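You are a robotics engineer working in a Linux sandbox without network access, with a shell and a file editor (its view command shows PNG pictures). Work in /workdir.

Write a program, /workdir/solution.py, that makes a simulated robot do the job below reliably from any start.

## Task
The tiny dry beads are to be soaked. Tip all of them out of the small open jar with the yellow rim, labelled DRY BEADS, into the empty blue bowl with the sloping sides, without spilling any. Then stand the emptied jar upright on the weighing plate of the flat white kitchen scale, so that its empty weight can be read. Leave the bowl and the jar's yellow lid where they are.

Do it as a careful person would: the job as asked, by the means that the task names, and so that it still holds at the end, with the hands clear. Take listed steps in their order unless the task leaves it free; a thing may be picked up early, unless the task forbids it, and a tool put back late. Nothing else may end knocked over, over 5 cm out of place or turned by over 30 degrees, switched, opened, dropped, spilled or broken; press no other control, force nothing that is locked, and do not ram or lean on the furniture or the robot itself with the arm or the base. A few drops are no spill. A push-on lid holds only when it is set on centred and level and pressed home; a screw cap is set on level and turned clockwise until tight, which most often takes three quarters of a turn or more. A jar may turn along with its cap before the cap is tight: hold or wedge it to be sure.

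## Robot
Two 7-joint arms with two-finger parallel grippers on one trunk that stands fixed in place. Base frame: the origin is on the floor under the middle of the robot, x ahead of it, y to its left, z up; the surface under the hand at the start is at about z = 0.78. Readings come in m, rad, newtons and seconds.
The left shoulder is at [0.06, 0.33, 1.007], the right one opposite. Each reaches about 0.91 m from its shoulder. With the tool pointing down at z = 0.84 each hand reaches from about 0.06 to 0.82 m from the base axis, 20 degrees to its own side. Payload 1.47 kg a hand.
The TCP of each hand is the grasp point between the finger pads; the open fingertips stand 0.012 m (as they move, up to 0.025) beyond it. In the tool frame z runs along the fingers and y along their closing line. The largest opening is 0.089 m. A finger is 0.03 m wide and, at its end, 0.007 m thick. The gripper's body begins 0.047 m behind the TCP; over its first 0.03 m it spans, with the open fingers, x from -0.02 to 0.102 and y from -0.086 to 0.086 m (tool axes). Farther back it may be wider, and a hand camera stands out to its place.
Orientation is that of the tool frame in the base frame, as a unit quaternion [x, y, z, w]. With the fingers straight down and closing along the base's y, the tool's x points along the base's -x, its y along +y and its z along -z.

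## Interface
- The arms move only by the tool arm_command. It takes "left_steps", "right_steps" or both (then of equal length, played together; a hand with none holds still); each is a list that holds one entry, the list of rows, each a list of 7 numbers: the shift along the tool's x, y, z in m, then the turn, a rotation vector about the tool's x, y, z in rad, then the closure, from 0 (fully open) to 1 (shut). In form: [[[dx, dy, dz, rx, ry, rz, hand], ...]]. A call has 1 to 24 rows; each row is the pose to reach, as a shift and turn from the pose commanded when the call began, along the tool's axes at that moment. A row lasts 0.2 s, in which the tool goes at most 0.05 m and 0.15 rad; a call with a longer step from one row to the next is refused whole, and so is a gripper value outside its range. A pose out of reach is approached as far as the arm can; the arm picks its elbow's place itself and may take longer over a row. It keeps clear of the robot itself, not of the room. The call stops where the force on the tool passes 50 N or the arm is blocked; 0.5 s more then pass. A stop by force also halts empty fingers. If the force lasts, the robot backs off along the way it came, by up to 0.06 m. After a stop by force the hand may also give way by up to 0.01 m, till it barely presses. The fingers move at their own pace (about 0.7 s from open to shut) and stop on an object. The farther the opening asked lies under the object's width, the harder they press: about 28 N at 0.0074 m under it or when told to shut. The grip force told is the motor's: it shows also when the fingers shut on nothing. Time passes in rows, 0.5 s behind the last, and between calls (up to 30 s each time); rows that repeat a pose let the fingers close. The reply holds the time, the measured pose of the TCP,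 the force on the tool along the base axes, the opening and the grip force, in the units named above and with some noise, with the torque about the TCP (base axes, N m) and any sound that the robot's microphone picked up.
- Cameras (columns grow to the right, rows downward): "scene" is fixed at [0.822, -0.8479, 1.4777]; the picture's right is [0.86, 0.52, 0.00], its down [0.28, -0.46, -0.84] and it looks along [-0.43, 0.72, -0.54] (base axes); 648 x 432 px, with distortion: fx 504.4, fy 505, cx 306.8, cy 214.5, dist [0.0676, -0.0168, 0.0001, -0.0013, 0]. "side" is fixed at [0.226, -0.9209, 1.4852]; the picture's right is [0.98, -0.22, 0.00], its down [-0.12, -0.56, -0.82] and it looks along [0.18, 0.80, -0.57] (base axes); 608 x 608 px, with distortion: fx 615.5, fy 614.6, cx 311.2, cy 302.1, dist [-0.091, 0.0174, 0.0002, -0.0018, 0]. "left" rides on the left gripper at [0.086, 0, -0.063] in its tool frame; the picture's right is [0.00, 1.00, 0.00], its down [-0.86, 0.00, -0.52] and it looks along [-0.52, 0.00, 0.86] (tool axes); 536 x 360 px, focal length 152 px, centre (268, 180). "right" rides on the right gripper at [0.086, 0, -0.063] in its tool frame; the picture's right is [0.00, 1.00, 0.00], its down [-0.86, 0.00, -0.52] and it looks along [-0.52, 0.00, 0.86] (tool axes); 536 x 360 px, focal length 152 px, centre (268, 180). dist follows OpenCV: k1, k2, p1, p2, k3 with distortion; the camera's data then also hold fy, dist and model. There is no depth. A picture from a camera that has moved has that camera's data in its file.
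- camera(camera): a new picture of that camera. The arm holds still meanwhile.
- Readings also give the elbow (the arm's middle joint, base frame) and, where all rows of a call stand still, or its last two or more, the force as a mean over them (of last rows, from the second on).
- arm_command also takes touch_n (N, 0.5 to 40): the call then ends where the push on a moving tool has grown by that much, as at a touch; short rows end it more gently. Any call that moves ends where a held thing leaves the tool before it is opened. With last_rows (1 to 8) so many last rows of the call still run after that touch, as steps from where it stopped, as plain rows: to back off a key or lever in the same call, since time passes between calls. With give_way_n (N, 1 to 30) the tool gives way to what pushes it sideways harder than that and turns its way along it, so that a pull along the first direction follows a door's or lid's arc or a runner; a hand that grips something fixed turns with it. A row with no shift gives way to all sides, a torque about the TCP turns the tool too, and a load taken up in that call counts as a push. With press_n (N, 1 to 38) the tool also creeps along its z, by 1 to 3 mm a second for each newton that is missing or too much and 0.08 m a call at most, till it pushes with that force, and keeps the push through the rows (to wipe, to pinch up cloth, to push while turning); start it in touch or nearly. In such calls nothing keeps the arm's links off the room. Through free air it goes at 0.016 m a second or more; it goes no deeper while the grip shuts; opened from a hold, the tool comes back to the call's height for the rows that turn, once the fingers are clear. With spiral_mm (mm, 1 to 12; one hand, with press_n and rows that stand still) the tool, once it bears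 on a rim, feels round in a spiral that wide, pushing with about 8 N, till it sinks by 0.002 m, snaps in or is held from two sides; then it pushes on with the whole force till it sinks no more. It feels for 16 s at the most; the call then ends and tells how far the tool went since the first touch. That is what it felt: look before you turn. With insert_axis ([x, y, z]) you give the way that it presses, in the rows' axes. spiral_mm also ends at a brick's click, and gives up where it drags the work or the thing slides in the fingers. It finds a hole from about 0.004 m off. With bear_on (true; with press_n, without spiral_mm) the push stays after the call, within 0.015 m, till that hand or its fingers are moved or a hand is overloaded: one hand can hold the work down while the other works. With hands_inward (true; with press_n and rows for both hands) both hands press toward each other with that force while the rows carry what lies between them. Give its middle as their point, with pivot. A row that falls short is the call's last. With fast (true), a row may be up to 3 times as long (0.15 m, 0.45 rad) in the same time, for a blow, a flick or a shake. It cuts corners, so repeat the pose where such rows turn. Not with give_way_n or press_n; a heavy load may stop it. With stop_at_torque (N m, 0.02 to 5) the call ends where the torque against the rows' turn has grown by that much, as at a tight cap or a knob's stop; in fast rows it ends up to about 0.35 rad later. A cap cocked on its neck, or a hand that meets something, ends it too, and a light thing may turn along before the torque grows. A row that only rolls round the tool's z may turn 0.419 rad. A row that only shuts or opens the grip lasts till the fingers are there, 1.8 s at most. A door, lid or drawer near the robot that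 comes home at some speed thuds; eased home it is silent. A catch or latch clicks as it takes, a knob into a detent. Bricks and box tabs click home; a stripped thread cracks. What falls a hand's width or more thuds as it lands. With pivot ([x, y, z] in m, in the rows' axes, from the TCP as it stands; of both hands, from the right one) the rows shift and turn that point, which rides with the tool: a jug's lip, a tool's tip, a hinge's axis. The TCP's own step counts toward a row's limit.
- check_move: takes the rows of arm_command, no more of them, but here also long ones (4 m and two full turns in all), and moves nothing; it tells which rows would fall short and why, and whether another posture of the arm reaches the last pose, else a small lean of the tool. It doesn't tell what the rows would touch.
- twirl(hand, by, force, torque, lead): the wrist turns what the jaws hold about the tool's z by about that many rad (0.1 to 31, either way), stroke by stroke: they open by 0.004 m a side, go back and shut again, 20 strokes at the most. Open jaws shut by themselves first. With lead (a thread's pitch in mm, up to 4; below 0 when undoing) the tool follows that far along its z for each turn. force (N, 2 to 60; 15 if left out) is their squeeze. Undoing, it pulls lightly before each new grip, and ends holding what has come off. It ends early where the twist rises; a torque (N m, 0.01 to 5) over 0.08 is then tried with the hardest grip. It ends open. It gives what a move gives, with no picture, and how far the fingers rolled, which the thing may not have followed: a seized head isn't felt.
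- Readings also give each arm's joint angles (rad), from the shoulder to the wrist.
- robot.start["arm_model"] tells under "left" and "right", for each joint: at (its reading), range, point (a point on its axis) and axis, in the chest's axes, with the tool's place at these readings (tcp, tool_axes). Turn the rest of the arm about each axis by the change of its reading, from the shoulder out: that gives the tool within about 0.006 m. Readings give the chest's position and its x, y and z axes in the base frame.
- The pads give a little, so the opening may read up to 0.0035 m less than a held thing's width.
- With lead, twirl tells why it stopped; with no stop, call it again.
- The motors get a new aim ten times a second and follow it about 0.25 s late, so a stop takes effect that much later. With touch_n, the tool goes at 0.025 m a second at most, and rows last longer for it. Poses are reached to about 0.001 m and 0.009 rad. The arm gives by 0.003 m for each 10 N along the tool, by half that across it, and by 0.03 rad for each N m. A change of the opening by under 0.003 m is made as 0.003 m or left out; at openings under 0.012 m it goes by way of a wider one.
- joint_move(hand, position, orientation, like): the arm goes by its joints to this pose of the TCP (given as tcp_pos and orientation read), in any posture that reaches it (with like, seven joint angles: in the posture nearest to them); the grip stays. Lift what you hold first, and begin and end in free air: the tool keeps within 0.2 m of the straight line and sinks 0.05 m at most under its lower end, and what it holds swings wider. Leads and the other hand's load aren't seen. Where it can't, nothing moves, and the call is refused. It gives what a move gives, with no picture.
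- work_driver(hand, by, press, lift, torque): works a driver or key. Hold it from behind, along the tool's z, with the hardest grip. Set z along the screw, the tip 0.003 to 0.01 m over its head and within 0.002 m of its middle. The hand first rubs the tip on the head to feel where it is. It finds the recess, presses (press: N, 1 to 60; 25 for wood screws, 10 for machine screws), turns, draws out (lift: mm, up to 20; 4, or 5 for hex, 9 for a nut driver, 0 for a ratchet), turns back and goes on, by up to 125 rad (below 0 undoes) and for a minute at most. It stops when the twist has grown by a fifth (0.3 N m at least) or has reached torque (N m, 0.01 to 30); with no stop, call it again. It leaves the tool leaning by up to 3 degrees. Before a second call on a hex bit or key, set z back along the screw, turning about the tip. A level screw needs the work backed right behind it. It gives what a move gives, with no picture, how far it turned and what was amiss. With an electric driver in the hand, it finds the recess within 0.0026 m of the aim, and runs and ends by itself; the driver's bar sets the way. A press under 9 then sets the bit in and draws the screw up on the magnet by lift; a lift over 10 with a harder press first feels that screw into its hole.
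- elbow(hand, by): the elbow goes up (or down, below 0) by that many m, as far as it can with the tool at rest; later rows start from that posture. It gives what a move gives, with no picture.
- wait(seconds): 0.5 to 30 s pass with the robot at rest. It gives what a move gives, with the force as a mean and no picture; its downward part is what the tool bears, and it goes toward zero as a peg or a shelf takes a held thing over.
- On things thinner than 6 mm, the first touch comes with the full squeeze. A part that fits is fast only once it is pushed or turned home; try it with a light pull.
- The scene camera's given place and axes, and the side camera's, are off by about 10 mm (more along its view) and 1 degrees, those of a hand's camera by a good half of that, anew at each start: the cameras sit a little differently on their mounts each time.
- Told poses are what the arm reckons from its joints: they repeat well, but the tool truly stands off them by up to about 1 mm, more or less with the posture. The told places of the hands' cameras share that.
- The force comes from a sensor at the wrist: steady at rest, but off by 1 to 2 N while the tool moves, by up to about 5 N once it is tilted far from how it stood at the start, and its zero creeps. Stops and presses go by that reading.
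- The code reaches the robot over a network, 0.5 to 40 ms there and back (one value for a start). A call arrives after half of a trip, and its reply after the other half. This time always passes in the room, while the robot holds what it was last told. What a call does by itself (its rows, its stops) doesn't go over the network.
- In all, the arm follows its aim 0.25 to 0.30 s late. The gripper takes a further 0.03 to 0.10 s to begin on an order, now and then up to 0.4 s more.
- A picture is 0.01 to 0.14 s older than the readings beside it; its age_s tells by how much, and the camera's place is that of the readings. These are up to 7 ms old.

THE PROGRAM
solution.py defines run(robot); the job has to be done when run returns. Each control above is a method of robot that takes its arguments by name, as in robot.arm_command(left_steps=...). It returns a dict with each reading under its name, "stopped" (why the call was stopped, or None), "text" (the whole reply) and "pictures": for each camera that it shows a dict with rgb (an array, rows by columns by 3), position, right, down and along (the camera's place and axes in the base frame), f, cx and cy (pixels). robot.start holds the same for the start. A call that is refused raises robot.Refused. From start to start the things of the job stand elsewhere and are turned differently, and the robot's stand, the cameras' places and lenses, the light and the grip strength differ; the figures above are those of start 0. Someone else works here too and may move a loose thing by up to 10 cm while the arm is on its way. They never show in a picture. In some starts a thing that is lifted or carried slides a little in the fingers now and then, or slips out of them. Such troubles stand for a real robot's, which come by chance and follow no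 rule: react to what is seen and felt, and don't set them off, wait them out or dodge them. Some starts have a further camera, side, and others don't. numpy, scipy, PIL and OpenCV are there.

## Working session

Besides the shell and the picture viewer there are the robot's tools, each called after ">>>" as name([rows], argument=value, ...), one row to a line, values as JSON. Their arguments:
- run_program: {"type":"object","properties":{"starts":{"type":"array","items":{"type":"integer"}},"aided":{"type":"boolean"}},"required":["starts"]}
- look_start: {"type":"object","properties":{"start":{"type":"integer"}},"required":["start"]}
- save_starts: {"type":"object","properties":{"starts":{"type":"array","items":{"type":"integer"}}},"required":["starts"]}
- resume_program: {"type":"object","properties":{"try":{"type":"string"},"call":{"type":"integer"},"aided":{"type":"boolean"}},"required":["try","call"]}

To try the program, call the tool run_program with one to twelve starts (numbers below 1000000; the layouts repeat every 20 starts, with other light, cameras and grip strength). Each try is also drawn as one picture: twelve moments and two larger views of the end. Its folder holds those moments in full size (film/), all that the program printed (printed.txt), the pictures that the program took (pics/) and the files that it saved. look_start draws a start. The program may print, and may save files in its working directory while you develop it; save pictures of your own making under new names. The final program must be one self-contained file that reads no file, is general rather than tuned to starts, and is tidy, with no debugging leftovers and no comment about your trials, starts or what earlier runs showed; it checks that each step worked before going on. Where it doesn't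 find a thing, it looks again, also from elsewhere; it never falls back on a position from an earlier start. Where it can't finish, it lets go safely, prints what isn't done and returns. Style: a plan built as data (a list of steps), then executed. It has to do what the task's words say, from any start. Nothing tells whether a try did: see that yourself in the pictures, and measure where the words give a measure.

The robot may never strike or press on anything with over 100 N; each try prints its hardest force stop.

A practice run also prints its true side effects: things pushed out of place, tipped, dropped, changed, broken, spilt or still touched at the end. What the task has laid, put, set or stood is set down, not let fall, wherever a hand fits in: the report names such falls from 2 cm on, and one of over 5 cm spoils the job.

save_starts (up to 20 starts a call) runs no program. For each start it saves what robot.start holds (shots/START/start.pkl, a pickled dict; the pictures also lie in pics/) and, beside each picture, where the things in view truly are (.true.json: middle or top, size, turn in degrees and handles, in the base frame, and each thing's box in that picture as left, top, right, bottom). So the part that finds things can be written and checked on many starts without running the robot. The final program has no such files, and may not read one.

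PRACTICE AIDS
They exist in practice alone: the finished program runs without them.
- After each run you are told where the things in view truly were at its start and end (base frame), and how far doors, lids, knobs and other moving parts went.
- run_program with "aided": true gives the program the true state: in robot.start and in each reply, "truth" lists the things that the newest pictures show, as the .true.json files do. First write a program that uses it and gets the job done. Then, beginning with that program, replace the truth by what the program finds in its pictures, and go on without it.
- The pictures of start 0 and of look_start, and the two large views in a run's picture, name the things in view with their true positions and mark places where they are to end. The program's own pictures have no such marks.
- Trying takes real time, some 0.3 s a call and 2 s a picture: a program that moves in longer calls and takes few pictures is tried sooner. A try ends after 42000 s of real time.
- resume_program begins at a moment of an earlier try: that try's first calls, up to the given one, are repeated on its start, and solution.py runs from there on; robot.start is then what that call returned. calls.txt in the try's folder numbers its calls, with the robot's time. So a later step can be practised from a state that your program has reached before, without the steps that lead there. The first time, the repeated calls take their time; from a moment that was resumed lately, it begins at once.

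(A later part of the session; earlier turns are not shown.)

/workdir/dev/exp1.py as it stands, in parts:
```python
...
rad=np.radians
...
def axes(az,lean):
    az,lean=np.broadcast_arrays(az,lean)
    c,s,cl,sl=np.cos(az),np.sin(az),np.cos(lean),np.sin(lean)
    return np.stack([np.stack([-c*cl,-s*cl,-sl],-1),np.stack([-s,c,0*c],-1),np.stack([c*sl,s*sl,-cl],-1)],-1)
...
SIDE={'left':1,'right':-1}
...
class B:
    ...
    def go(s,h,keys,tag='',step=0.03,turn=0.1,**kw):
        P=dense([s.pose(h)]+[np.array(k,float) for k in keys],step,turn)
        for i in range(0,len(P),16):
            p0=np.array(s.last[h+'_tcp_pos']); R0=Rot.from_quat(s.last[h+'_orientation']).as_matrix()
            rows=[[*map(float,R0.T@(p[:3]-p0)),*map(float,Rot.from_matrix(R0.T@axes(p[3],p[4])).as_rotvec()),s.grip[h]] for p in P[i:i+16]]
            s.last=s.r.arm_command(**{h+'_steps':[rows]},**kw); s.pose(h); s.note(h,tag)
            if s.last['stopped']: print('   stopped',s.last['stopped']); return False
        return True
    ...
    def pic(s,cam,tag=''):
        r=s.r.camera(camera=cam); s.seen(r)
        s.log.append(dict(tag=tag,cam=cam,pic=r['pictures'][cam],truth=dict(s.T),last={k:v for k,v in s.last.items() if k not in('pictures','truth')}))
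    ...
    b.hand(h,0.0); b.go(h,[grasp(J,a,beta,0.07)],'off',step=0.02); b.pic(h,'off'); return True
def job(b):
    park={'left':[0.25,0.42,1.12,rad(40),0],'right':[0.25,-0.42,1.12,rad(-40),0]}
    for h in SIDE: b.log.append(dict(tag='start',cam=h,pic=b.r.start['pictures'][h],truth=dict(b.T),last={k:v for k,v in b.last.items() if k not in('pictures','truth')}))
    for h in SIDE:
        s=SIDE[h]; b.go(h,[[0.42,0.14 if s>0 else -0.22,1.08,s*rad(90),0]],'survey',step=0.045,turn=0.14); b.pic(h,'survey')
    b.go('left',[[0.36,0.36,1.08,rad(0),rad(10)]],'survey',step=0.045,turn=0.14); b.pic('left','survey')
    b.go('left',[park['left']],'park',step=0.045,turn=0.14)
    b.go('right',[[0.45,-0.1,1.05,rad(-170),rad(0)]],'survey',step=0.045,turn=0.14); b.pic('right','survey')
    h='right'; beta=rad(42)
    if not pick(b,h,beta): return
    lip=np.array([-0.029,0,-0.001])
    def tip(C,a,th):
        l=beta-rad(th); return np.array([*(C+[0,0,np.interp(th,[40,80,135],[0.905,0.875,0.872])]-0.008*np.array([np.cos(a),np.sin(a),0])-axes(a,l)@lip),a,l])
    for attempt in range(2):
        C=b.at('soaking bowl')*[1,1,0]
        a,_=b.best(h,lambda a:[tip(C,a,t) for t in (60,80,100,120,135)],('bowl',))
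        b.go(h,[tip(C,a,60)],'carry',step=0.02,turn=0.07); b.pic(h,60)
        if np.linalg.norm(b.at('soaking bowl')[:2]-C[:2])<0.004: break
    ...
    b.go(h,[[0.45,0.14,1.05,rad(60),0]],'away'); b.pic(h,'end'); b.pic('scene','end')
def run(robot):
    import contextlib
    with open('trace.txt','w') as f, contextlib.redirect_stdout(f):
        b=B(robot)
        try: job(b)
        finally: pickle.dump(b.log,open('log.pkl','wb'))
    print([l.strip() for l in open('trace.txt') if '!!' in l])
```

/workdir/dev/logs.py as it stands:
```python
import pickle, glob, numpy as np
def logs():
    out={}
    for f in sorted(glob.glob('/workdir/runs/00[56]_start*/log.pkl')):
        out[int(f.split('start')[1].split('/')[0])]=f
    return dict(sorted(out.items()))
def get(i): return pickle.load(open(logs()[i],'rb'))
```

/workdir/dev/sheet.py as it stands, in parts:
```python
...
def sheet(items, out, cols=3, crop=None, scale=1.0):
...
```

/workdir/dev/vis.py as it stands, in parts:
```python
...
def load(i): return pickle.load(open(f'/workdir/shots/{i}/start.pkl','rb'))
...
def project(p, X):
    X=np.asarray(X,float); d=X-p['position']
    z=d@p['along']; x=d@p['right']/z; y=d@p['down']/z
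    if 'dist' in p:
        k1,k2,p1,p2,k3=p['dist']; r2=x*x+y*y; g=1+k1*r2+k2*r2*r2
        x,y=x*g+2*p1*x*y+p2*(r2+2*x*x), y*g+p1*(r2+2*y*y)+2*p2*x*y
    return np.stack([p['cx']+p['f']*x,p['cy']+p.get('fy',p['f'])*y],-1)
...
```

View /workdir/view/a.png

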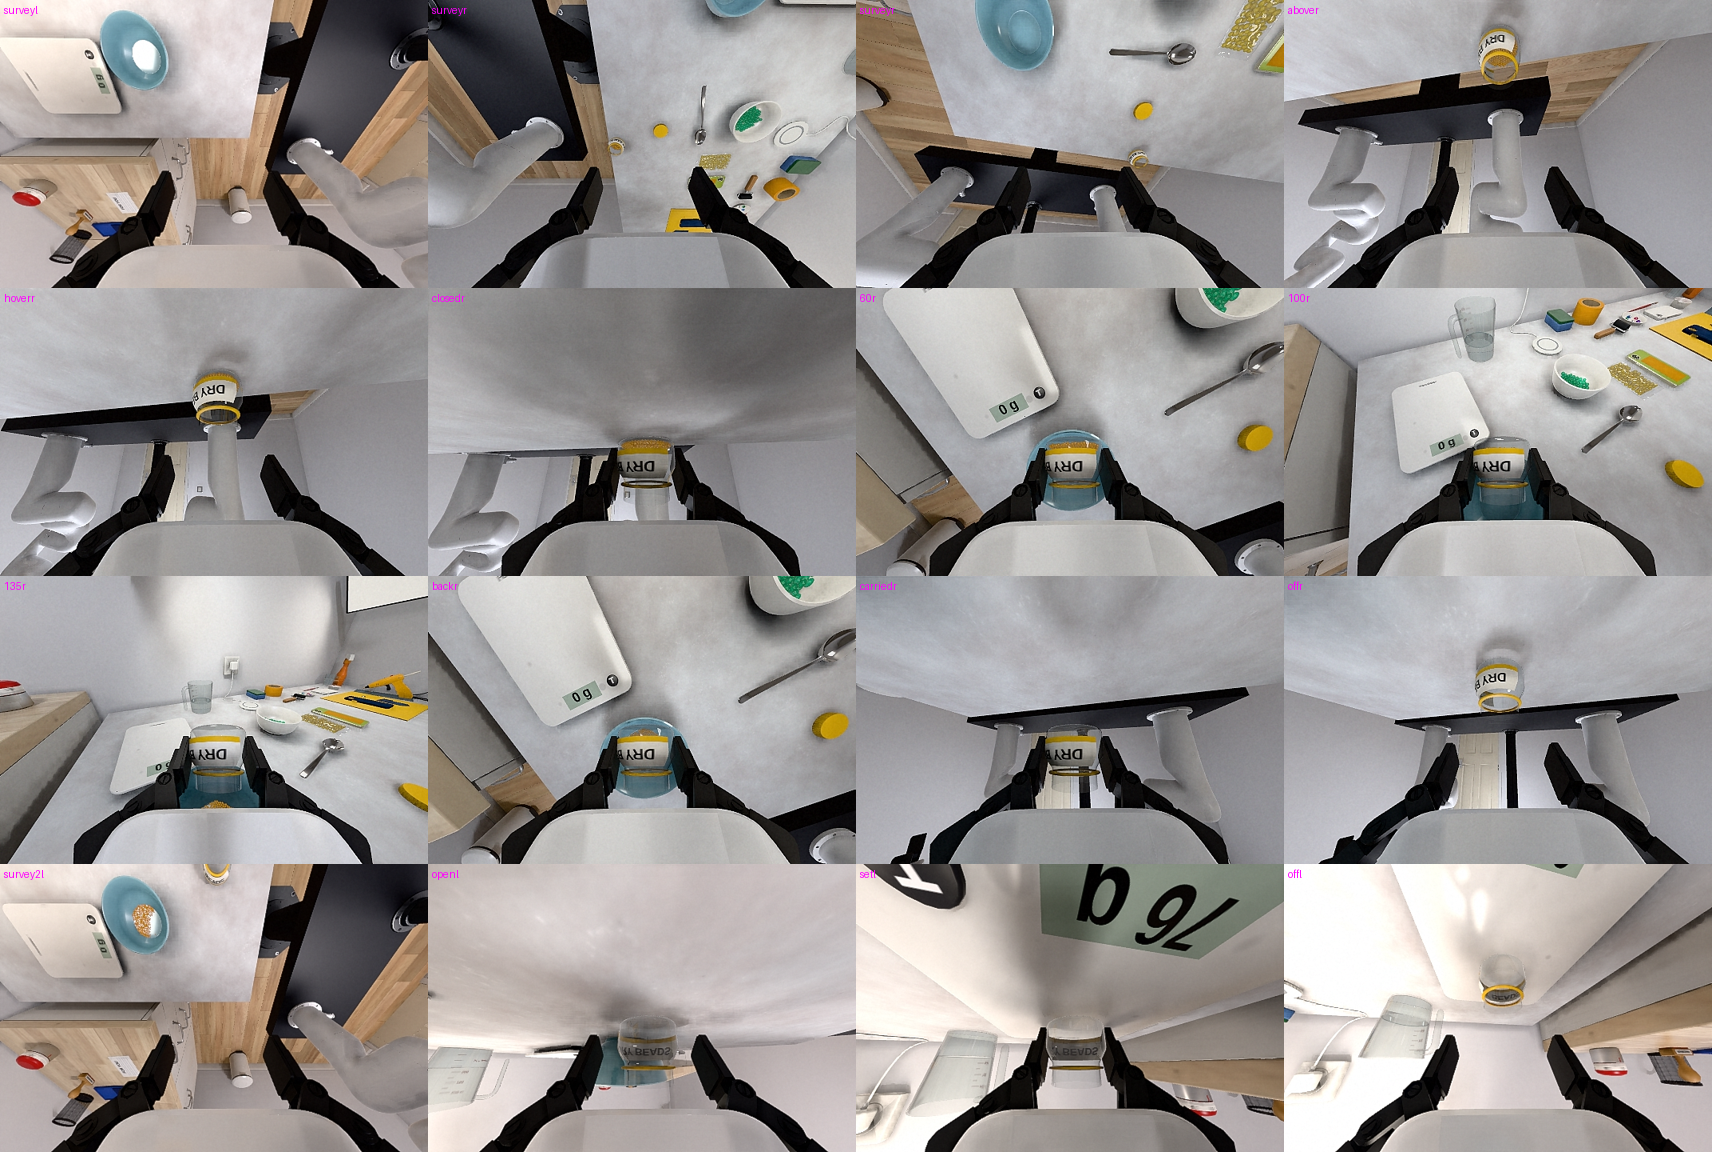

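```bash
cd /workdir && python -c "
import sys; sys.path.insert(0,'dev')
from logs import *; from vis import *; from sheet import sheet
it=[]
for i in (0,5,12,17):
  L=get(i)
  for c in ('left','right'):
    M=np.max([e['pic']['rgb'] for e in L if e['cam']==c and e['tag'] in('start','survey')],0)
    it.append((f'{i}{c}',M))
sheet(it,'view/a.png',cols=2,crop=(150,190,390,300),scale=3)
L=get(12); print(L[16]['truth']['dry beads jar']); print(L[16]['truth']['soaking bowl']); print({k:v for k,v in L[2]['pic'].items() if k!='rgb'})
"
```

```text
{'name': 'dry beads jar', 'centre': [0.602, 0.018, 0.901], 'size': [0.056, 0.056, 0.053], 'yaw': 11.0, 'tilt': 135, 'foot_top_z': [0.856, 0.947]}
{'name': 'soaking bowl', 'centre': [0.588, 0.024, 0.81], 'size': [0.132, 0.129, 0.059], 'yaw': -6.0, 'tilt': 0, 'foot_top_z': [0.78, 0.839]}
{'position': array([0.4199, 0.0541, 1.1429]), 'right': array([-1.    , -0.0035,  0.0035]), 'down': array([-0.0013,  0.8559,  0.5172]), 'along': array([-0.0047,  0.5171, -0.8559]), 'f': 152.2, 'cx': 268.0, 'cy': 180.0, 'age_s': 0.025}
```

View /workdir/view/a.png

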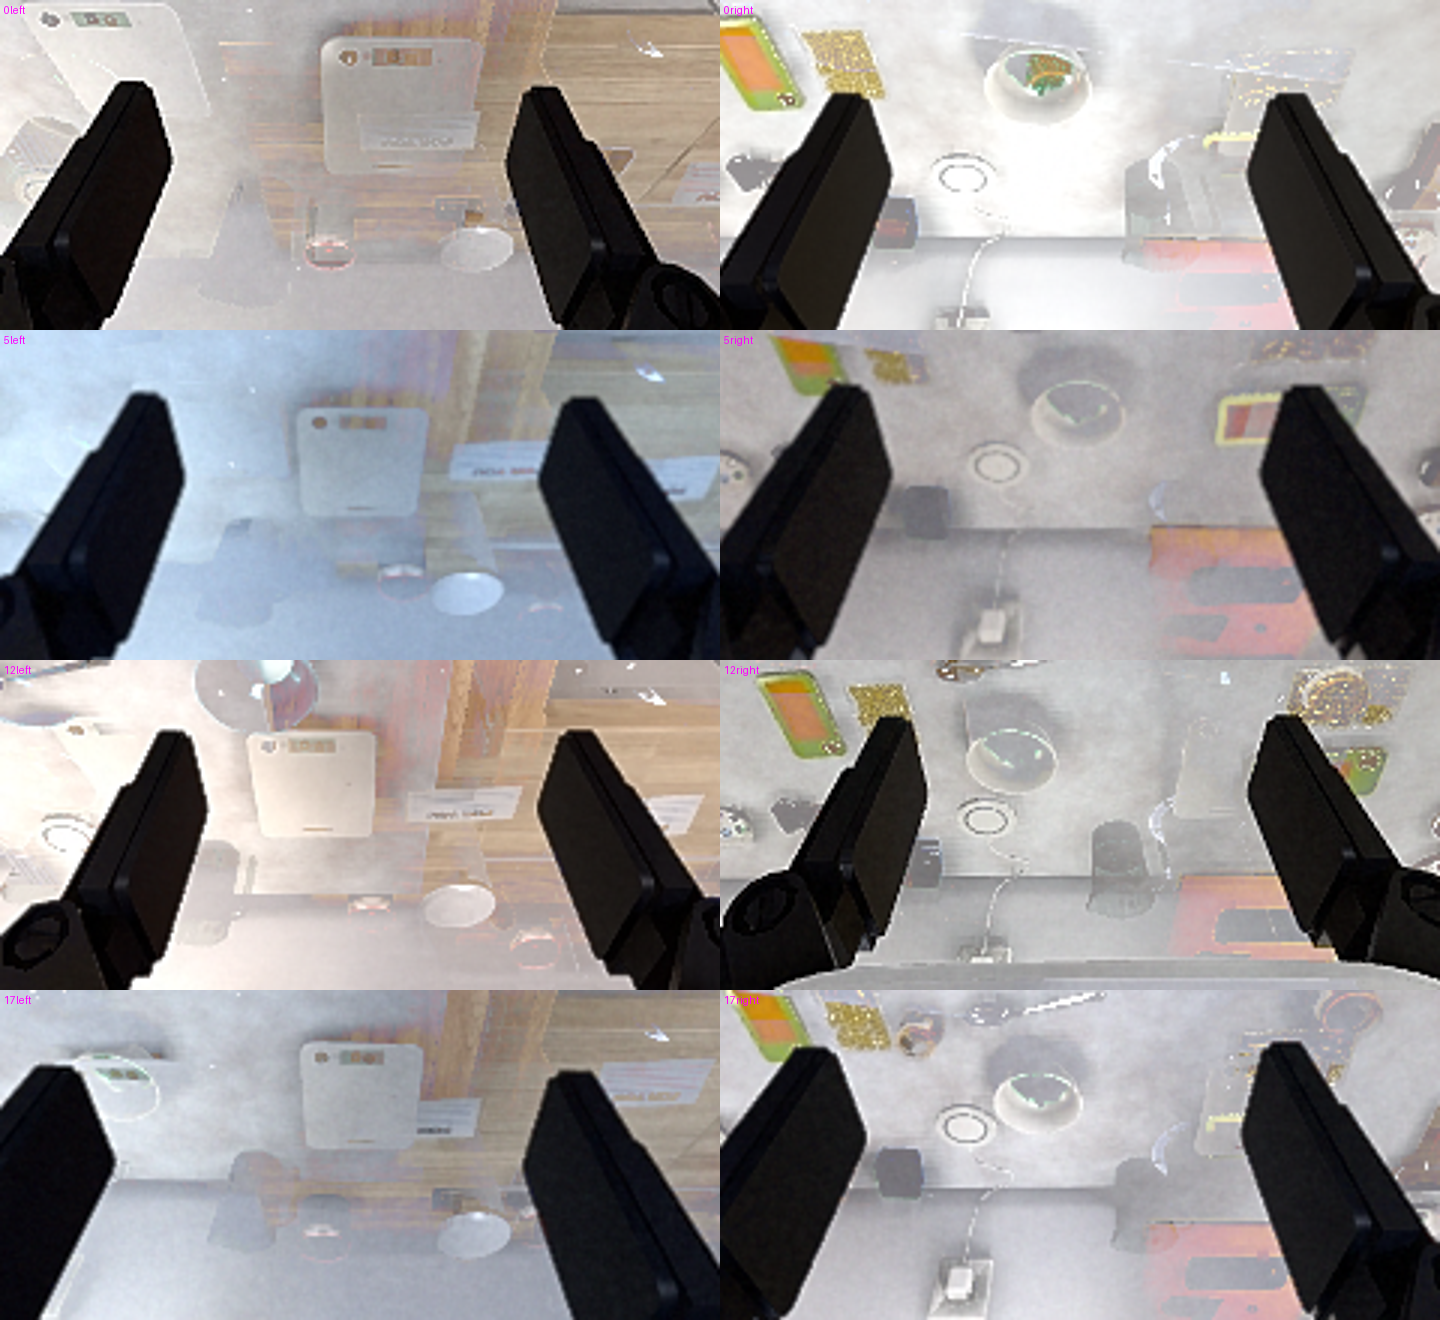

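```bash
cd /workdir && python -c "
import sys; sys.path.insert(0,'dev')
from logs import *; from vis import *; from sheet import sheet
it=[]
for i in (0,3,5,8,10,11,15,17):
  L=get(i); n=0
  for e in L:
    if e['cam']=='scene' or e['tag'] not in ('start','survey','above','hover','survey2','off'): continue
    if 'dry beads jar' not in e['truth']: continue
    c=np.array(e['truth']['dry beads jar']['centre']); p=e['pic']; uv=project(p,c); d=(c-p['position'])@p['along']
    if d<0.02 or not(15<uv[0]<520 and 15<uv[1]<215): continue
    r=int(152*0.055/d); M=np.float32([[r/60,0,uv[0]-r],[0,r/60,uv[1]-r]])
    im=cv2.warpAffine(p['rgb'],M,(120,120),flags=cv2.INTER_CUBIC|cv2.WARP_INVERSE_MAP)
    if n<11: it.append((f\"{i}{e['tag']}\",im)); n+=1
  it+=[('',np.zeros((120,120,3),np.uint8))]*(11-n)
sheet(it,'view/a.png',cols=11)
"
```

```text
(no output)
```

View /workdir/view/a.png

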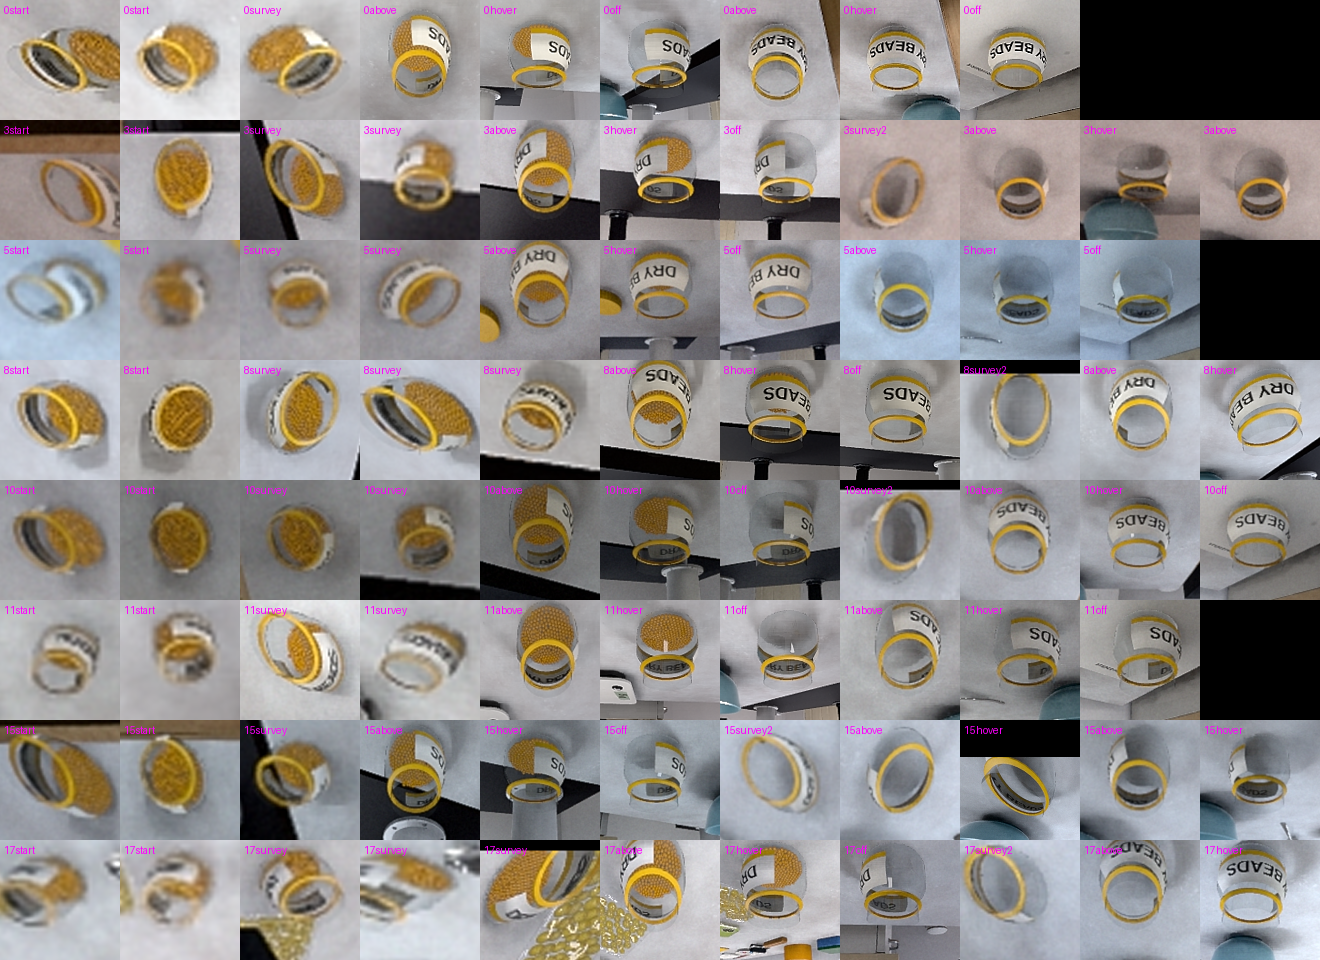

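```bash
cd /workdir && cat > dev/see.py <<'E'
import numpy as np, cv2
from scipy import ndimage
TABLE=0.78
def unit(v): return v/np.maximum(np.linalg.norm(v,axis=-1,keepdims=True),1e-9)
def finger_marks(pictures):
    grey=np.max([p['rgb'].astype(np.float32).mean(2) for p in pictures],0)[180:290,130:406]
    big=cv2.resize(grey,None,fx=4,fy=4,interpolation=cv2.INTER_LINEAR)
    dark=big<0.5*(np.percentile(grey,5)+np.percentile(grey,60))
    dark=cv2.morphologyEx(dark.astype(np.uint8),cv2.MORPH_OPEN,np.ones((13,13)))
    labels,n=ndimage.label(dark); size=np.bincount(labels.ravel())[1:]
    out=[]
    for k in np.argsort(size)[-2:]+1:
        v,u=np.nonzero(labels==k); s=1 if u.mean()<dark.shape[1]/2 else -1
        top=v.min(); near=v<top+160
        inner=(s*u[near]).max()
        out.append([(u[v<top+10].mean()+.5)/4+130,top/4+180,(s*inner+.5+.5*s)/4+130,(v[near][s*u[near]>inner-4].mean()+.5)/4+180])
    return np.array(sorted(out))
class View:
    def __init__(s,p,shift=np.zeros(3),turn=np.zeros(3)):
        A=np.array([p[k] for k in('right','down','along')]); s.origin=p['position']+shift@A
        s.axes=cv2.Rodrigues(np.array(turn,float))[0].T@A
        s.f=p['f']; s.c=np.array([p['cx'],p['cy']])-0.5
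        rgb=p['rgb'].astype(np.float32); w=np.median(rgb[325:355,200:336].reshape(-1,3),0); s.w=w
        s.rgb=rgb*(w.mean()/w); r,g,b=cv2.split(s.rgb)
        s.yellow=(np.minimum(r,g)-b)/(r+g+b+60)*3
        s.yellow2=(np.minimum(r,g)-b)/np.percentile(g,75)
        s.blue=(np.minimum(g*1.1,b)-r)/(r+g+b+60)*3
    def px(s,X):
        l=(X-s.origin)@s.axes.T; z=np.maximum(l[...,2:],1e-3); return s.c+s.f*l[...,:2]/z,z
    def at(s,im,uv):
        m=uv.reshape(-1,2).astype(np.float32); o=np.concatenate([cv2.remap(im,m[None,i:i+32000],None,cv2.INTER_LINEAR,borderValue=float('nan'))[0] for i in range(0,len(m),32000)])
        return o.reshape(uv.shape[:-1]+o.shape[1:])
def circle(r,n=24):
    a=np.arange(n)*2*np.pi/n; return r*np.stack([np.cos(a),np.sin(a),0*a],1)
def across(v,im,X,d):
    uv,z=v.px(X); t=unit(np.roll(uv,-1,-2)-np.roll(uv,1,-2)); n=t[...,::-1]*[1,-1]*np.maximum(d*v.f/z,2.0)
    return v.at(im,uv-n),v.at(im,uv),v.at(im,uv+n)
def ring_score(v,C,r=0.022,feat='yellow2',d=0.005):
    a,m,b=across(v,getattr(v,feat),C[...,None,:]+circle(r),d)
    return np.nan_to_num(np.clip(m-0.8*np.maximum(a,b)-0.2*np.minimum(a,b),-0.05,0.25)).mean(-1)/0.25
def grid(c,span,step):
    ax=[c[k]+np.arange(-span[k],span[k]+1e-9,step) for k in range(3)]
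    return np.stack(np.meshgrid(*ax,indexing='ij'),-1).reshape(-1,3)
def search(score,c,span,step):
    span=np.array(span,float)
    while True:
        G=grid(c,span,step); s=score(G); k=np.argmax(s); c=G[k]
        if step<0.0006: return c,s[k]
        span=np.where(span>0,step*1.5,0); step/=2
E
cat > dev/t_cal.py <<'E'
import sys; sys.path.insert(0,'dev')
from logs import *; from see import *
from scipy.optimize import least_squares
np.set_printoptions(precision=1,suppress=True,linewidth=200)
out=[]
for i in logs():
    L=get(i)
    for c in('left','right'):
        m=finger_marks([e['pic'] for e in L if e['cam']==c and e['tag'] in('start','survey')])
        out.append((i,c,m))
M=np.array([m for _,_,m in out]); print(M.mean(0),M.std(0))
pickle.dump(out,open('dev/marks.pkl','wb'))
# fit finger points + per-camera translation and roll
cam=np.array([0.086,0,-0.063]); p=get(0)[0]; from scipy.spatial.transform import Rotation as Rot
R=Rot.from_quat(p['last']['left_orientation']).as_matrix(); A=np.array([R.T@p['pic'][k] for k in('right','down','along')]); cam=R.T@(p['pic']['position']-p['last']['left_tcp_pos']); print((cam*1000),A*1000)
def res(x):
    P=np.array([[x[0],-x[1],x[2]],[x[3],-x[4],x[5]],[x[0],x[1],x[2]],[x[3],x[4],x[5]]]); r=[]
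    for k,m in enumerate(M):
        t=x[6+6*k:9+6*k]; w=x[9+6*k:12+6*k]; l=((P-cam)@A.T-t)@Rot.from_rotvec(w).as_matrix(); uv=[268,180]+152.2*l[:,:2]/l[:,2:]
        r+=list((uv-m.reshape(4,2)).ravel()/0.3)+list(t/[0.004,0.004,0.008])+list(w/0.009)
    return np.r_[r,(x[4]-0.0445)/0.0005]
s=least_squares(res,np.r_[0.015,0.047,0.012,-0.015,0.0445,0.012,np.zeros(6*len(M))],x_scale='jac'); print(s.x[:6]*1000,s.cost)
X=s.x[6:].reshape(-1,6); print(X.std(0)*1000); print(np.abs(res(s.x)[:-1].reshape(len(M),-1)[:,:8]*0.3).max(0)*10)
for (i,c,_),x in zip(out,X): print(i,c[0],x*1000,end=' | ')
pickle.dump({(i,c):x for (i,c,_),x in zip(out,X)},open('dev/cal.pkl','wb'))
E
python dev/t_cal.py
```

```text
[[192.3 214.  207.2 242.5]
 [343.7 213.8 328.5 242.4]] [[8.3 5.1 6.6 5.5]
 [7.2 5.3 5.8 5.6]]
[ 85.8   0.3 -62.8] [[   0.8 1000.     0.6]
 [-856.2    0.9 -516.7]
 [-516.7   -0.1  856.2]]
[ 18.2  47.4   8.1 -10.6  44.2   8.9] 101.61090506883184
[3.5 2.7 6.6 6.4 4.2 6. ]
[4.1 4.5 7.  4.6 2.9 3.2 4.3 4.2]
0 l [  3.2  -4.5  -9.3   4.7  -0.8 -10.3] | 0 r [ 0.  -4.7 -1.9  2.2  5.7 -0.4] | 1 l [-4.9 -3.4  6.5 15.4  6.5 10.1] | 1 r [-1.6  3.5 -2.5 -3.9  2.5  5.9] | 3 l [ -1.8  -1.4 -14.5  -5.7   0.9   3.2] | 3 r [-4.6  0.7 -1.9 -1.  -3.2  7.9] | 4 l [-3.7  0.6  6.7  6.   4.3  6.4] | 4 r [ 1.7 -3.  -3.   4.2  4.2  1. ] | 5 l [-2.8  0.7 -2.7 -0.7  1.6 -7.6] | 5 r [-0.5  4.3  1.9  3.9 -1.   2. ] | 6 l [ 5.4 -0.1  2.7 -4.7 10.7  5.3] | 6 r [ 5.4  1.7 -9.3 -0.9  6.3 -0.7] | 7 l [-2.1 -1.6  1.4  6.4  2.   3.6] | 7 r [-0.9  2.1  4.3 -1.3  8.1  5.5] | 8 l [-0.8  0.3  2.4  0.7 -1.8  2.2] | 8 r [ 2.2  1.4  4.8  8.7 -1.  -6.7] | 9 l [ -1.    5.8   7.9 -13.8   8.6  12.2] | 9 r [-0.  -3.6  3.8  7.  -2.1  0.8] | 10 l [ 0.5 -2.5 -0.1 -2.6  5.5  1.2] | 10 r [-2.  -2.6  4.3 -6.1  0.5  7.1] | 11 l [-4.9 -0.5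  9.   8.6 -5.5 -4.2] | 11 r [-5.3  2.5 -3.7 -7.1 -8.5 -4.7] | 12 l [ -5.6  -2.2 -10.4  -1.    3.2   2.8] | 12 r [ -4.5   0.4 -14.1  -2.    3.8   4. ] | 13 l [ 0.6 -2.   7.9  0.5 -3.3 -9.1] | 13 r [-5.8 -2.2  1.9 -1.6  8.2  8.3] | 14 l [ 2.7  0.7  3.3  1.3  0.1 -3.1] | 14 r [ -1.8   3.5  -7.  -18.4   0.    0.1] | 15 l [ 0.   0.4 -1.9 -0.9 -0.5  4. ] | 15 r [ 4.3 -0.7 -3.6 -2.9  4.5  0.9] | 17 l [  6.6   2.   12.5   6.2   1.5 -10.3] | 17 r [ 4.7  4.4  4.5 -0.9  1.3 11.3] | 
```

```bash
cd /workdir && cat > dev/t_ring.py <<'E'
import sys; sys.path.insert(0,'dev')
from logs import *; from see import *
from scipy.spatial.transform import Rotation as Rot
np.set_printoptions(precision=1,suppress=True,linewidth=200)
cal=pickle.load(open('dev/cal.pkl','rb')); out={}
for i in logs():
    for e in get(i):
        if e['cam']=='scene' or e['tag'] not in('above','hover','open','off','closed'): continue
        j=e['truth']['dry beads jar']
        if j['tilt']>2: continue
        c=np.array(j['centre'])+[0,0,0.014]; x=cal[i,e['cam']]; v=View(e['pic'],x[:3],x[3:])
        R=Rot.from_quat(e['last'][e['cam']+'_orientation']).as_matrix(); y=R[:,1]; u=np.cross(y,[0,0,1])
        for feat in('yellow','yellow2'):
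            p,s=search(lambda G:ring_score(v,G,feat=feat),c,[0.012,0.012,0.009],0.003); d=p-c
            out.setdefault((e['tag'],feat,'3d'),[]).append([d@u*1e3,d@y*1e3,d[2]*1e3,s*100])
            p,s=search(lambda G:ring_score(v,G,feat=feat),c,[0.012,0.012,0],0.003); d=p-c
            out.setdefault((e['tag'],feat,'2d'),[]).append([d@u*1e3,d@y*1e3,d[2]*1e3,s*100])
for k in sorted(out): a=np.array(out[k]); print(k,len(a),np.median(a,0),a.std(0),a[:,3].min().round())
E
python dev/t_ring.py
```

```text
('above', 'yellow', '2d') 39 [ -1.6   0.5   0.  100. ] [1.6 1.1 0.  2. ] 88.0
('above', 'yellow', '3d') 39 [ -1.5   0.3   0.8 100. ] [4.4 1.  5.2 1.4] 92.0
('above', 'yellow2', '2d') 39 [ -1.2   0.4   0.  100. ] [1.5 1.  0.  1.1] 96.0
('above', 'yellow2', '3d') 39 [ -0.8   0.3  -1.9 100. ] [4.6 1.  4.8 1. ] 96.0
('closed', 'yellow', '2d') 33 [ 6.  -0.2  0.  62.3] [ 7.   2.8  0.  23.6] -10.0
('closed', 'yellow', '3d') 33 [ 5.7  0.   0.  70.2] [ 5.4  1.5  0.9 18.9] 49.0
('closed', 'yellow2', '2d') 33 [ 6.7 -0.1  0.  44.3] [ 8.9  4.2  0.  22.9] -10.0
('closed', 'yellow2', '3d') 33 [ 6.  -0.1  0.  47.6] [ 7.3  2.9  0.9 22.9] 31.0
('hover', 'yellow', '2d') 39 [ -1.2   0.2   0.  100. ] [ 2.9  3.1  0.  13.6] 16.0
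('hover', 'yellow', '3d') 39 [ -0.3   0.1  -0.8 100. ] [ 5.   4.   2.2 10. ] 38.0
('hover', 'yellow2', '2d') 39 [-1.2  0.4  0.  98. ] [ 2.6  3.1  0.  14.3] 16.0
('hover', 'yellow2', '3d') 39 [-1.3  0.3  0.  98.2] [ 4.4  3.6  2.  11.6] 35.0
('off', 'yellow', '2d') 29 [-2.4  0.1  0.  99.7] [1.8 0.7 0.  2.4] 91.0
('off', 'yellow', '3d') 29 [-0.5  0.3 -0.8 99.8] [3.1 0.8 1.4 2.3] 92.0
('off', 'yellow2', '2d') 29 [-1.6  0.2  0.  91.1] [1.6 0.8 0.  6.8] 75.0
('off', 'yellow2', '3d') 29 [-4.   0.1  1.1 91.5] [3.  0.7 1.1 6.7] 77.0
('open', 'yellow', '2d') 33 [-1.2 -0.3  0.  64.8] [ 7.9  2.   0.  22.2] -7.0
('open', 'yellow', '3d') 33 [ 1.9 -0.   0.  67.8] [ 8.3  1.9  1.3 19. ] 47.0
('open', 'yellow2', '2d') 33 [ 0.6 -0.3  0.  49.3] [ 8.1  4.   0.  21.1] -7.0
('open', 'yellow2', '3d') 33 [ 5.  -0.3  0.7 58.9] [ 7.8  2.8  1.3 22.3] 33.0
```

```bash
cd /workdir && python - <<'E'
s=open('dev/exp1.py').read()
a=s.index('def job(b):'); z=s.index('def run(robot):')
job='''def job(b):
    park={'left':[0.29,0.56,1.08,rad(150),0],'right':[0.29,-0.56,1.08,rad(-150),0]}
    for h in SIDE: b.log.append(dict(tag='start',cam=h,pic=b.r.start['pictures'][h],truth=dict(b.T),last={k:v for k,v in b.last.items() if k not in('pictures','truth')}))
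    b.go('left',[park['left']],'park',step=0.045,turn=0.14)
    for p in ([0.42,-0.14,1.02,rad(-90),rad(-10)],[0.58,-0.22,1.0,rad(-180),rad(-25)],[0.42,-0.40,1.02,rad(-90),rad(-10)]):
        b.go('right',[p],'survey',step=0.045,turn=0.14); b.pic('right','survey')
    b.go('right',[park['right']],'park',step=0.045,turn=0.14)
    for p in ([0.42,0.24,1.02,rad(90),rad(-10)],[0.58,0.08,1.0,rad(180),rad(-25)],[0.42,0.0,1.02,rad(90),rad(-10)]):
        b.go('left',[p],'survey',step=0.045,turn=0.14); b.pic('left','survey')
'''
open('solution.py','w').write(s[:a]+job+s[z:])
E
```

```text
(no output)
```

>>> run_program(starts=[100,101,102,103,104,105,106,107,108,109], aided=true)

```text
start 100: the program ran to its end; ended at 25 s after 15 calls; force stops 0; side effects: none; picture: runs/007_start100/film.png
truly, at the start (base frame, m): dry beads jar middle [0.401, -0.462, 0.806], turned 12.0 degrees; soaking bowl middle [0.315, 0.047, 0.81], turned 110.0 degrees; kitchen scale pan top [0.719, 0.09, 0.798], turned -90.0 degrees; dry beads jar lid middle [0.43, -0.35, 0.786], turned -90.0 degrees; spoon middle [0.506, -0.24, 0.789], turned -82.0 degrees
truly, at the end (base frame, m): dry beads jar middle [0.401, -0.462, 0.806], turned 12.0 degrees; soaking bowl middle [0.315, 0.047, 0.81], turned 110.0 degrees; kitchen scale pan top [0.719, 0.09, 0.798], turned -90.0 degrees; kitchen scale tare button middle [0.615, 0.035, 0.799], slid to -0.0 (shut 0.0, open 0.002); spoon middle [0.506, -0.24, 0.789], turned -82.0 degrees; kitchen scale middle [0.701, 0.09, 0.789], turned -90.0 degrees; dry beads jar lid middle [0.43, -0.35, 0.786], turned -90.0 degrees; bead bowl middle [0.641, -0.24, 0.808], turned -90.0 degrees
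truly, parts that move: kitchen scale tare button slides from 0 (shut) to 2 (open) mm: -0 at the start, -0 to -0 on the way, -0 at the end
[]

start 101: the program ran to its end; ended at 26 s after 15 calls; force stops 0; side effects: none; picture: runs/007_start101/film.png
truly, at the start (base frame, m): dry beads jar middle [0.299, -0.158, 0.806], turned 66.0 degrees; soaking bowl middle [0.519, 0.135, 0.81], turned -126.0 degrees; kitchen scale pan top [0.835, 0.09, 0.798], turned -90.0 degrees
truly, at the end (base frame, m): dry beads jar middle [0.299, -0.158, 0.806], turned 66.0 degrees; soaking bowl middle [0.519, 0.135, 0.81], turned -126.0 degrees; kitchen scale pan top [0.835, 0.09, 0.798], turned -90.0 degrees; kitchen scale tare button middle [0.731, 0.035, 0.799], slid to -0.0 (shut 0.0, open 0.002); dry beads jar lid middle [0.43, -0.35, 0.786], turned -90.0 degrees; spoon middle [0.622, -0.24, 0.789], turned -82.0 degrees
truly, parts that move: kitchen scale tare button slides from 0 (shut) to 2 (open) mm: -0 at the start, -0 to -0 on the way, -0 at the end
[]

start 102: the program ran to its end; ended at 26 s after 15 calls; force stops 0; side effects: none; picture: runs/007_start102/film.png
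truly, at the start (base frame, m): dry beads jar middle [0.312, -0.269, 0.806], turned -118.0 degrees; soaking bowl middle [0.435, 0.008, 0.81], turned -152.0 degrees; kitchen scale pan top [0.768, 0.078, 0.798], turned -90.0 degrees; dry beads jar lid middle [0.43, -0.3, 0.786], turned -90.0 degrees; spoon middle [0.555, -0.252, 0.789], turned -82.0 degrees; kitchen scale tare button middle [0.664, 0.023, 0.799], slid to -0.0 (shut 0.0, open 0.002)
truly, at the end (base frame, m): dry beads jar middle [0.312, -0.269, 0.806], turned -118.0 degrees; soaking bowl middle [0.435, 0.008, 0.81], turned -152.0 degrees; kitchen scale pan top [0.768, 0.078, 0.798], turned -90.0 degrees; kitchen scale tare button middle [0.664, 0.023, 0.799], slid to -0.0 (shut 0.0, open 0.002); dry beads jar lid middle [0.43, -0.3, 0.786], turned -90.0 degrees; spoon middle [0.555, -0.252, 0.789], turned -82.0 degrees; kitchen scale middle [0.75, 0.078, 0.789], turned -90.0 degrees; bead bowl middle [0.69, -0.252, 0.808], turned -90.0 degrees
truly, parts that move: kitchen scale tare button slides from 0 (shut) to 2 (open) mm: -0 at the start, -0 to -0 on the way, -0 at the end
[]

start 103: the program ran to its end; ended at 26 s after 15 calls; force stops 0; side effects: none; picture: runs/007_start103/film.png
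truly, at the start (base frame, m): dry beads jar middle [0.237, -0.078, 0.806], turned -161.0 degrees; soaking bowl middle [0.361, 0.216, 0.81], turned 28.0 degrees; kitchen scale pan top [0.687, 0.19, 0.798], turned -90.0 degrees; spoon middle [0.474, -0.14, 0.789], turned -82.0 degrees; dry beads jar lid middle [0.38, -0.25, 0.786], turned -90.0 degrees; bead bowl middle [0.609, -0.14, 0.808], turned -90.0 degrees
truly, at the end (base frame, m): dry beads jar middle [0.237, -0.078, 0.806], turned -161.0 degrees; soaking bowl middle [0.361, 0.216, 0.81], turned 28.0 degrees; kitchen scale pan top [0.687, 0.19, 0.798], turned -90.0 degrees; spoon middle [0.474, -0.14, 0.789], turned -82.0 degrees; kitchen scale tare button middle [0.583, 0.135, 0.799], slid to -0.0 (shut 0.0, open 0.002); bead bowl middle [0.609, -0.14, 0.808], turned -90.0 degrees; dry beads jar lid middle [0.38, -0.25, 0.786], turned -90.0 degrees; kitchen scale middle [0.669, 0.19, 0.789], turned -90.0 degrees
truly, parts that move: kitchen scale tare button slides from 0 (shut) to 2 (open) mm: -0 at the start, -0 to -0 on the way, -0 at the end
[]

start 104: the program ran to its end; ended at 24 s after 15 calls; force stops 0; side effects: none; picture: runs/007_start104/film.png
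truly, at the start (base frame, m): dry beads jar middle [0.276, 0.007, 0.806], turned -21.0 degrees; soaking bowl middle [0.335, -0.15, 0.81], turned -90.0 degrees; kitchen scale pan top [0.738, 0.14, 0.798], turned -90.0 degrees; dry beads jar lid middle [0.43, -0.3, 0.786], turned -90.0 degrees; spoon middle [0.525, -0.19, 0.789], turned -82.0 degrees; kitchen scale tare button middle [0.634, 0.085, 0.799], slid to -0.0 (shut 0.0, open 0.002)
truly, at the end (base frame, m): dry beads jar middle [0.276, 0.007, 0.806], turned -21.0 degrees; soaking bowl middle [0.335, -0.15, 0.81], turned -90.0 degrees; kitchen scale pan top [0.738, 0.14, 0.798], turned -90.0 degrees; kitchen scale tare button middle [0.634, 0.085, 0.799], slid to -0.0 (shut 0.0, open 0.002); spoon middle [0.525, -0.19, 0.789], turned -82.0 degrees; bead bowl middle [0.66, -0.19, 0.808], turned -90.0 degrees; dry beads jar lid middle [0.43, -0.3, 0.786], turned -90.0 degrees; kitchen scale middle [0.72, 0.14, 0.789], turned -90.0 degrees
truly, parts that move: kitchen scale tare button slides from 0 (shut) to 2 (open) mm: -0 at the start, -0 to -0 on the way, -0 at the end
[]

start 105: the program ran to its end; ended at 26 s after 15 calls; force stops 0; side effects: none; picture: runs/007_start105/film.png
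truly, at the start (base frame, m): dry beads jar middle [0.483, -0.326, 0.806], turned 141.0 degrees; soaking bowl middle [0.404, 0.097, 0.81], turned -146.0 degrees; kitchen scale pan top [0.801, 0.19, 0.798], turned -90.0 degrees; dry beads jar lid middle [0.43, -0.25, 0.786], turned -90.0 degrees; spoon middle [0.588, -0.14, 0.789], turned -82.0 degrees
truly, at the end (base frame, m): dry beads jar middle [0.483, -0.326, 0.806], turned 141.0 degrees; soaking bowl middle [0.404, 0.097, 0.81], turned -146.0 degrees; kitchen scale pan top [0.801, 0.19, 0.798], turned -90.0 degrees; spoon middle [0.588, -0.14, 0.789], turned -82.0 degrees; dry beads jar lid middle [0.43, -0.25, 0.786], turned -90.0 degrees; kitchen scale tare button middle [0.697, 0.135, 0.799], slid to -0.0 (shut 0.0, open 0.002); bead bowl middle [0.723, -0.14, 0.808], turned -90.0 degrees
truly, parts that move: kitchen scale tare button slides from 0 (shut) to 2 (open) mm: -0 at the start, -0 to -0 on the way, -0 at the end
[]

start 106: the program ran to its end; ended at 25 s after 15 calls; force stops 0; side effects: none; picture: runs/007_start106/film.png
truly, at the start (base frame, m): dry beads jar middle [0.475, -0.232, 0.806], turned -116.0 degrees; soaking bowl middle [0.412, 0.098, 0.81], turned -32.0 degrees; kitchen scale pan top [0.834, 0.09, 0.798], turned -90.0 degrees; dry beads jar lid middle [0.43, -0.35, 0.786], turned -90.0 degrees
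truly, at the end (base frame, m): dry beads jar middle [0.475, -0.232, 0.806], turned -116.0 degrees; soaking bowl middle [0.412, 0.098, 0.81], turned -32.0 degrees; kitchen scale pan top [0.834, 0.09, 0.798], turned -90.0 degrees; kitchen scale tare button middle [0.73, 0.035, 0.799], slid to -0.0 (shut 0.0, open 0.002); dry beads jar lid middle [0.43, -0.35, 0.786], turned -90.0 degrees; spoon middle [0.621, -0.24, 0.789], turned -82.0 degrees
truly, parts that move: kitchen scale tare button slides from 0 (shut) to 2 (open) mm: -0 at the start, -0 to -0 on the way, -0 at the end; dial turns from 0 (shut) to 355 (open) degrees: 0 at the start, 0 to 0 on the way, 0 at the end
[]

start 107: the program ran to its end; ended at 24 s after 15 calls; force stops 0; side effects: none; picture: runs/007_start107/film.png
truly, at the start (base frame, m): dry beads jar middle [0.386, -0.226, 0.806], turned 42.0 degrees; soaking bowl middle [0.545, 0.113, 0.81], turned -131.0 degrees; kitchen scale pan top [0.818, 0.041, 0.798], turned -90.0 degrees; dry beads jar lid middle [0.48, -0.35, 0.786], turned -90.0 degrees
truly, at the end (base frame, m): dry beads jar middle [0.386, -0.226, 0.806], turned 42.0 degrees; soaking bowl middle [0.545, 0.113, 0.81], turned -131.0 degrees; kitchen scale pan top [0.818, 0.041, 0.798], turned -90.0 degrees; kitchen scale tare button middle [0.714, -0.014, 0.799], slid to -0.0 (shut 0.0, open 0.002); dry beads jar lid middle [0.48, -0.35, 0.786], turned -90.0 degrees; spoon middle [0.605, -0.289, 0.789], turned -82.0 degrees; kitchen scale middle [0.8, 0.041, 0.789], turned -90.0 degrees
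truly, parts that move: kitchen scale tare button slides from 0 (shut) to 2 (open) mm: -0 at the start, -0 to -0 on the way, -0 at the end
[]

start 108: the program ran to its end; ended at 24 s after 15 calls; force stops 0; side effects: none; picture: runs/007_start108/film.png
truly, at the start (base frame, m): dry beads jar middle [0.32, 0.004, 0.806], turned 46.0 degrees; soaking bowl middle [0.422, 0.192, 0.81], turned 135.0 degrees; kitchen scale pan top [0.821, 0.19, 0.798], turned -90.0 degrees
truly, at the end (base frame, m): dry beads jar middle [0.32, 0.004, 0.806], turned 46.0 degrees; soaking bowl middle [0.422, 0.192, 0.81], turned 135.0 degrees; kitchen scale pan top [0.821, 0.19, 0.798], turned -90.0 degrees; dry beads jar lid middle [0.43, -0.25, 0.786], turned -90.0 degrees; spoon middle [0.608, -0.14, 0.789], turned -82.0 degrees; kitchen scale tare button middle [0.717, 0.135, 0.799], slid to -0.0 (shut 0.0, open 0.002); bead bowl middle [0.743, -0.14, 0.808], turned -90.0 degrees
truly, parts that move: kitchen scale tare button slides from 0 (shut) to 2 (open) mm: -0 at the start, -0 to -0 on the way, -0 at the end
[]

start 109: the program ran to its end; ended at 26 s after 15 calls; force stops 0; side effects: none; picture: runs/007_start109/film.png
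truly, at the start (base frame, m): dry beads jar middle [0.336, -0.244, 0.806], turned -134.0 degrees; soaking bowl middle [0.427, 0.035, 0.81], turned -95.0 degrees; kitchen scale pan top [0.768, 0.184, 0.798], turned -90.0 degrees; kitchen scale tare button middle [0.664, 0.129, 0.799], slid to -0.0 (shut 0.0, open 0.002)
truly, at the end (base frame, m): dry beads jar middle [0.336, -0.244, 0.806], turned -134.0 degrees; soaking bowl middle [0.427, 0.035, 0.81], turned -95.0 degrees; kitchen scale pan top [0.768, 0.184, 0.798], turned -90.0 degrees; spoon middle [0.555, -0.146, 0.789], turned -82.0 degrees; kitchen scale tare button middle [0.664, 0.129, 0.799], slid to -0.0 (shut 0.0, open 0.002); bead bowl middle [0.69, -0.146, 0.808], turned -90.0 degrees; dry beads jar lid middle [0.43, -0.3, 0.786], turned -90.0 degrees; kitchen scale middle [0.75, 0.184, 0.789], turned -90.0 degrees
truly, parts that move: kitchen scale tare button slides from 0 (shut) to 2 (open) mm: -0 at the start, -0 to -0 on the way, -0 at the end
[]
```

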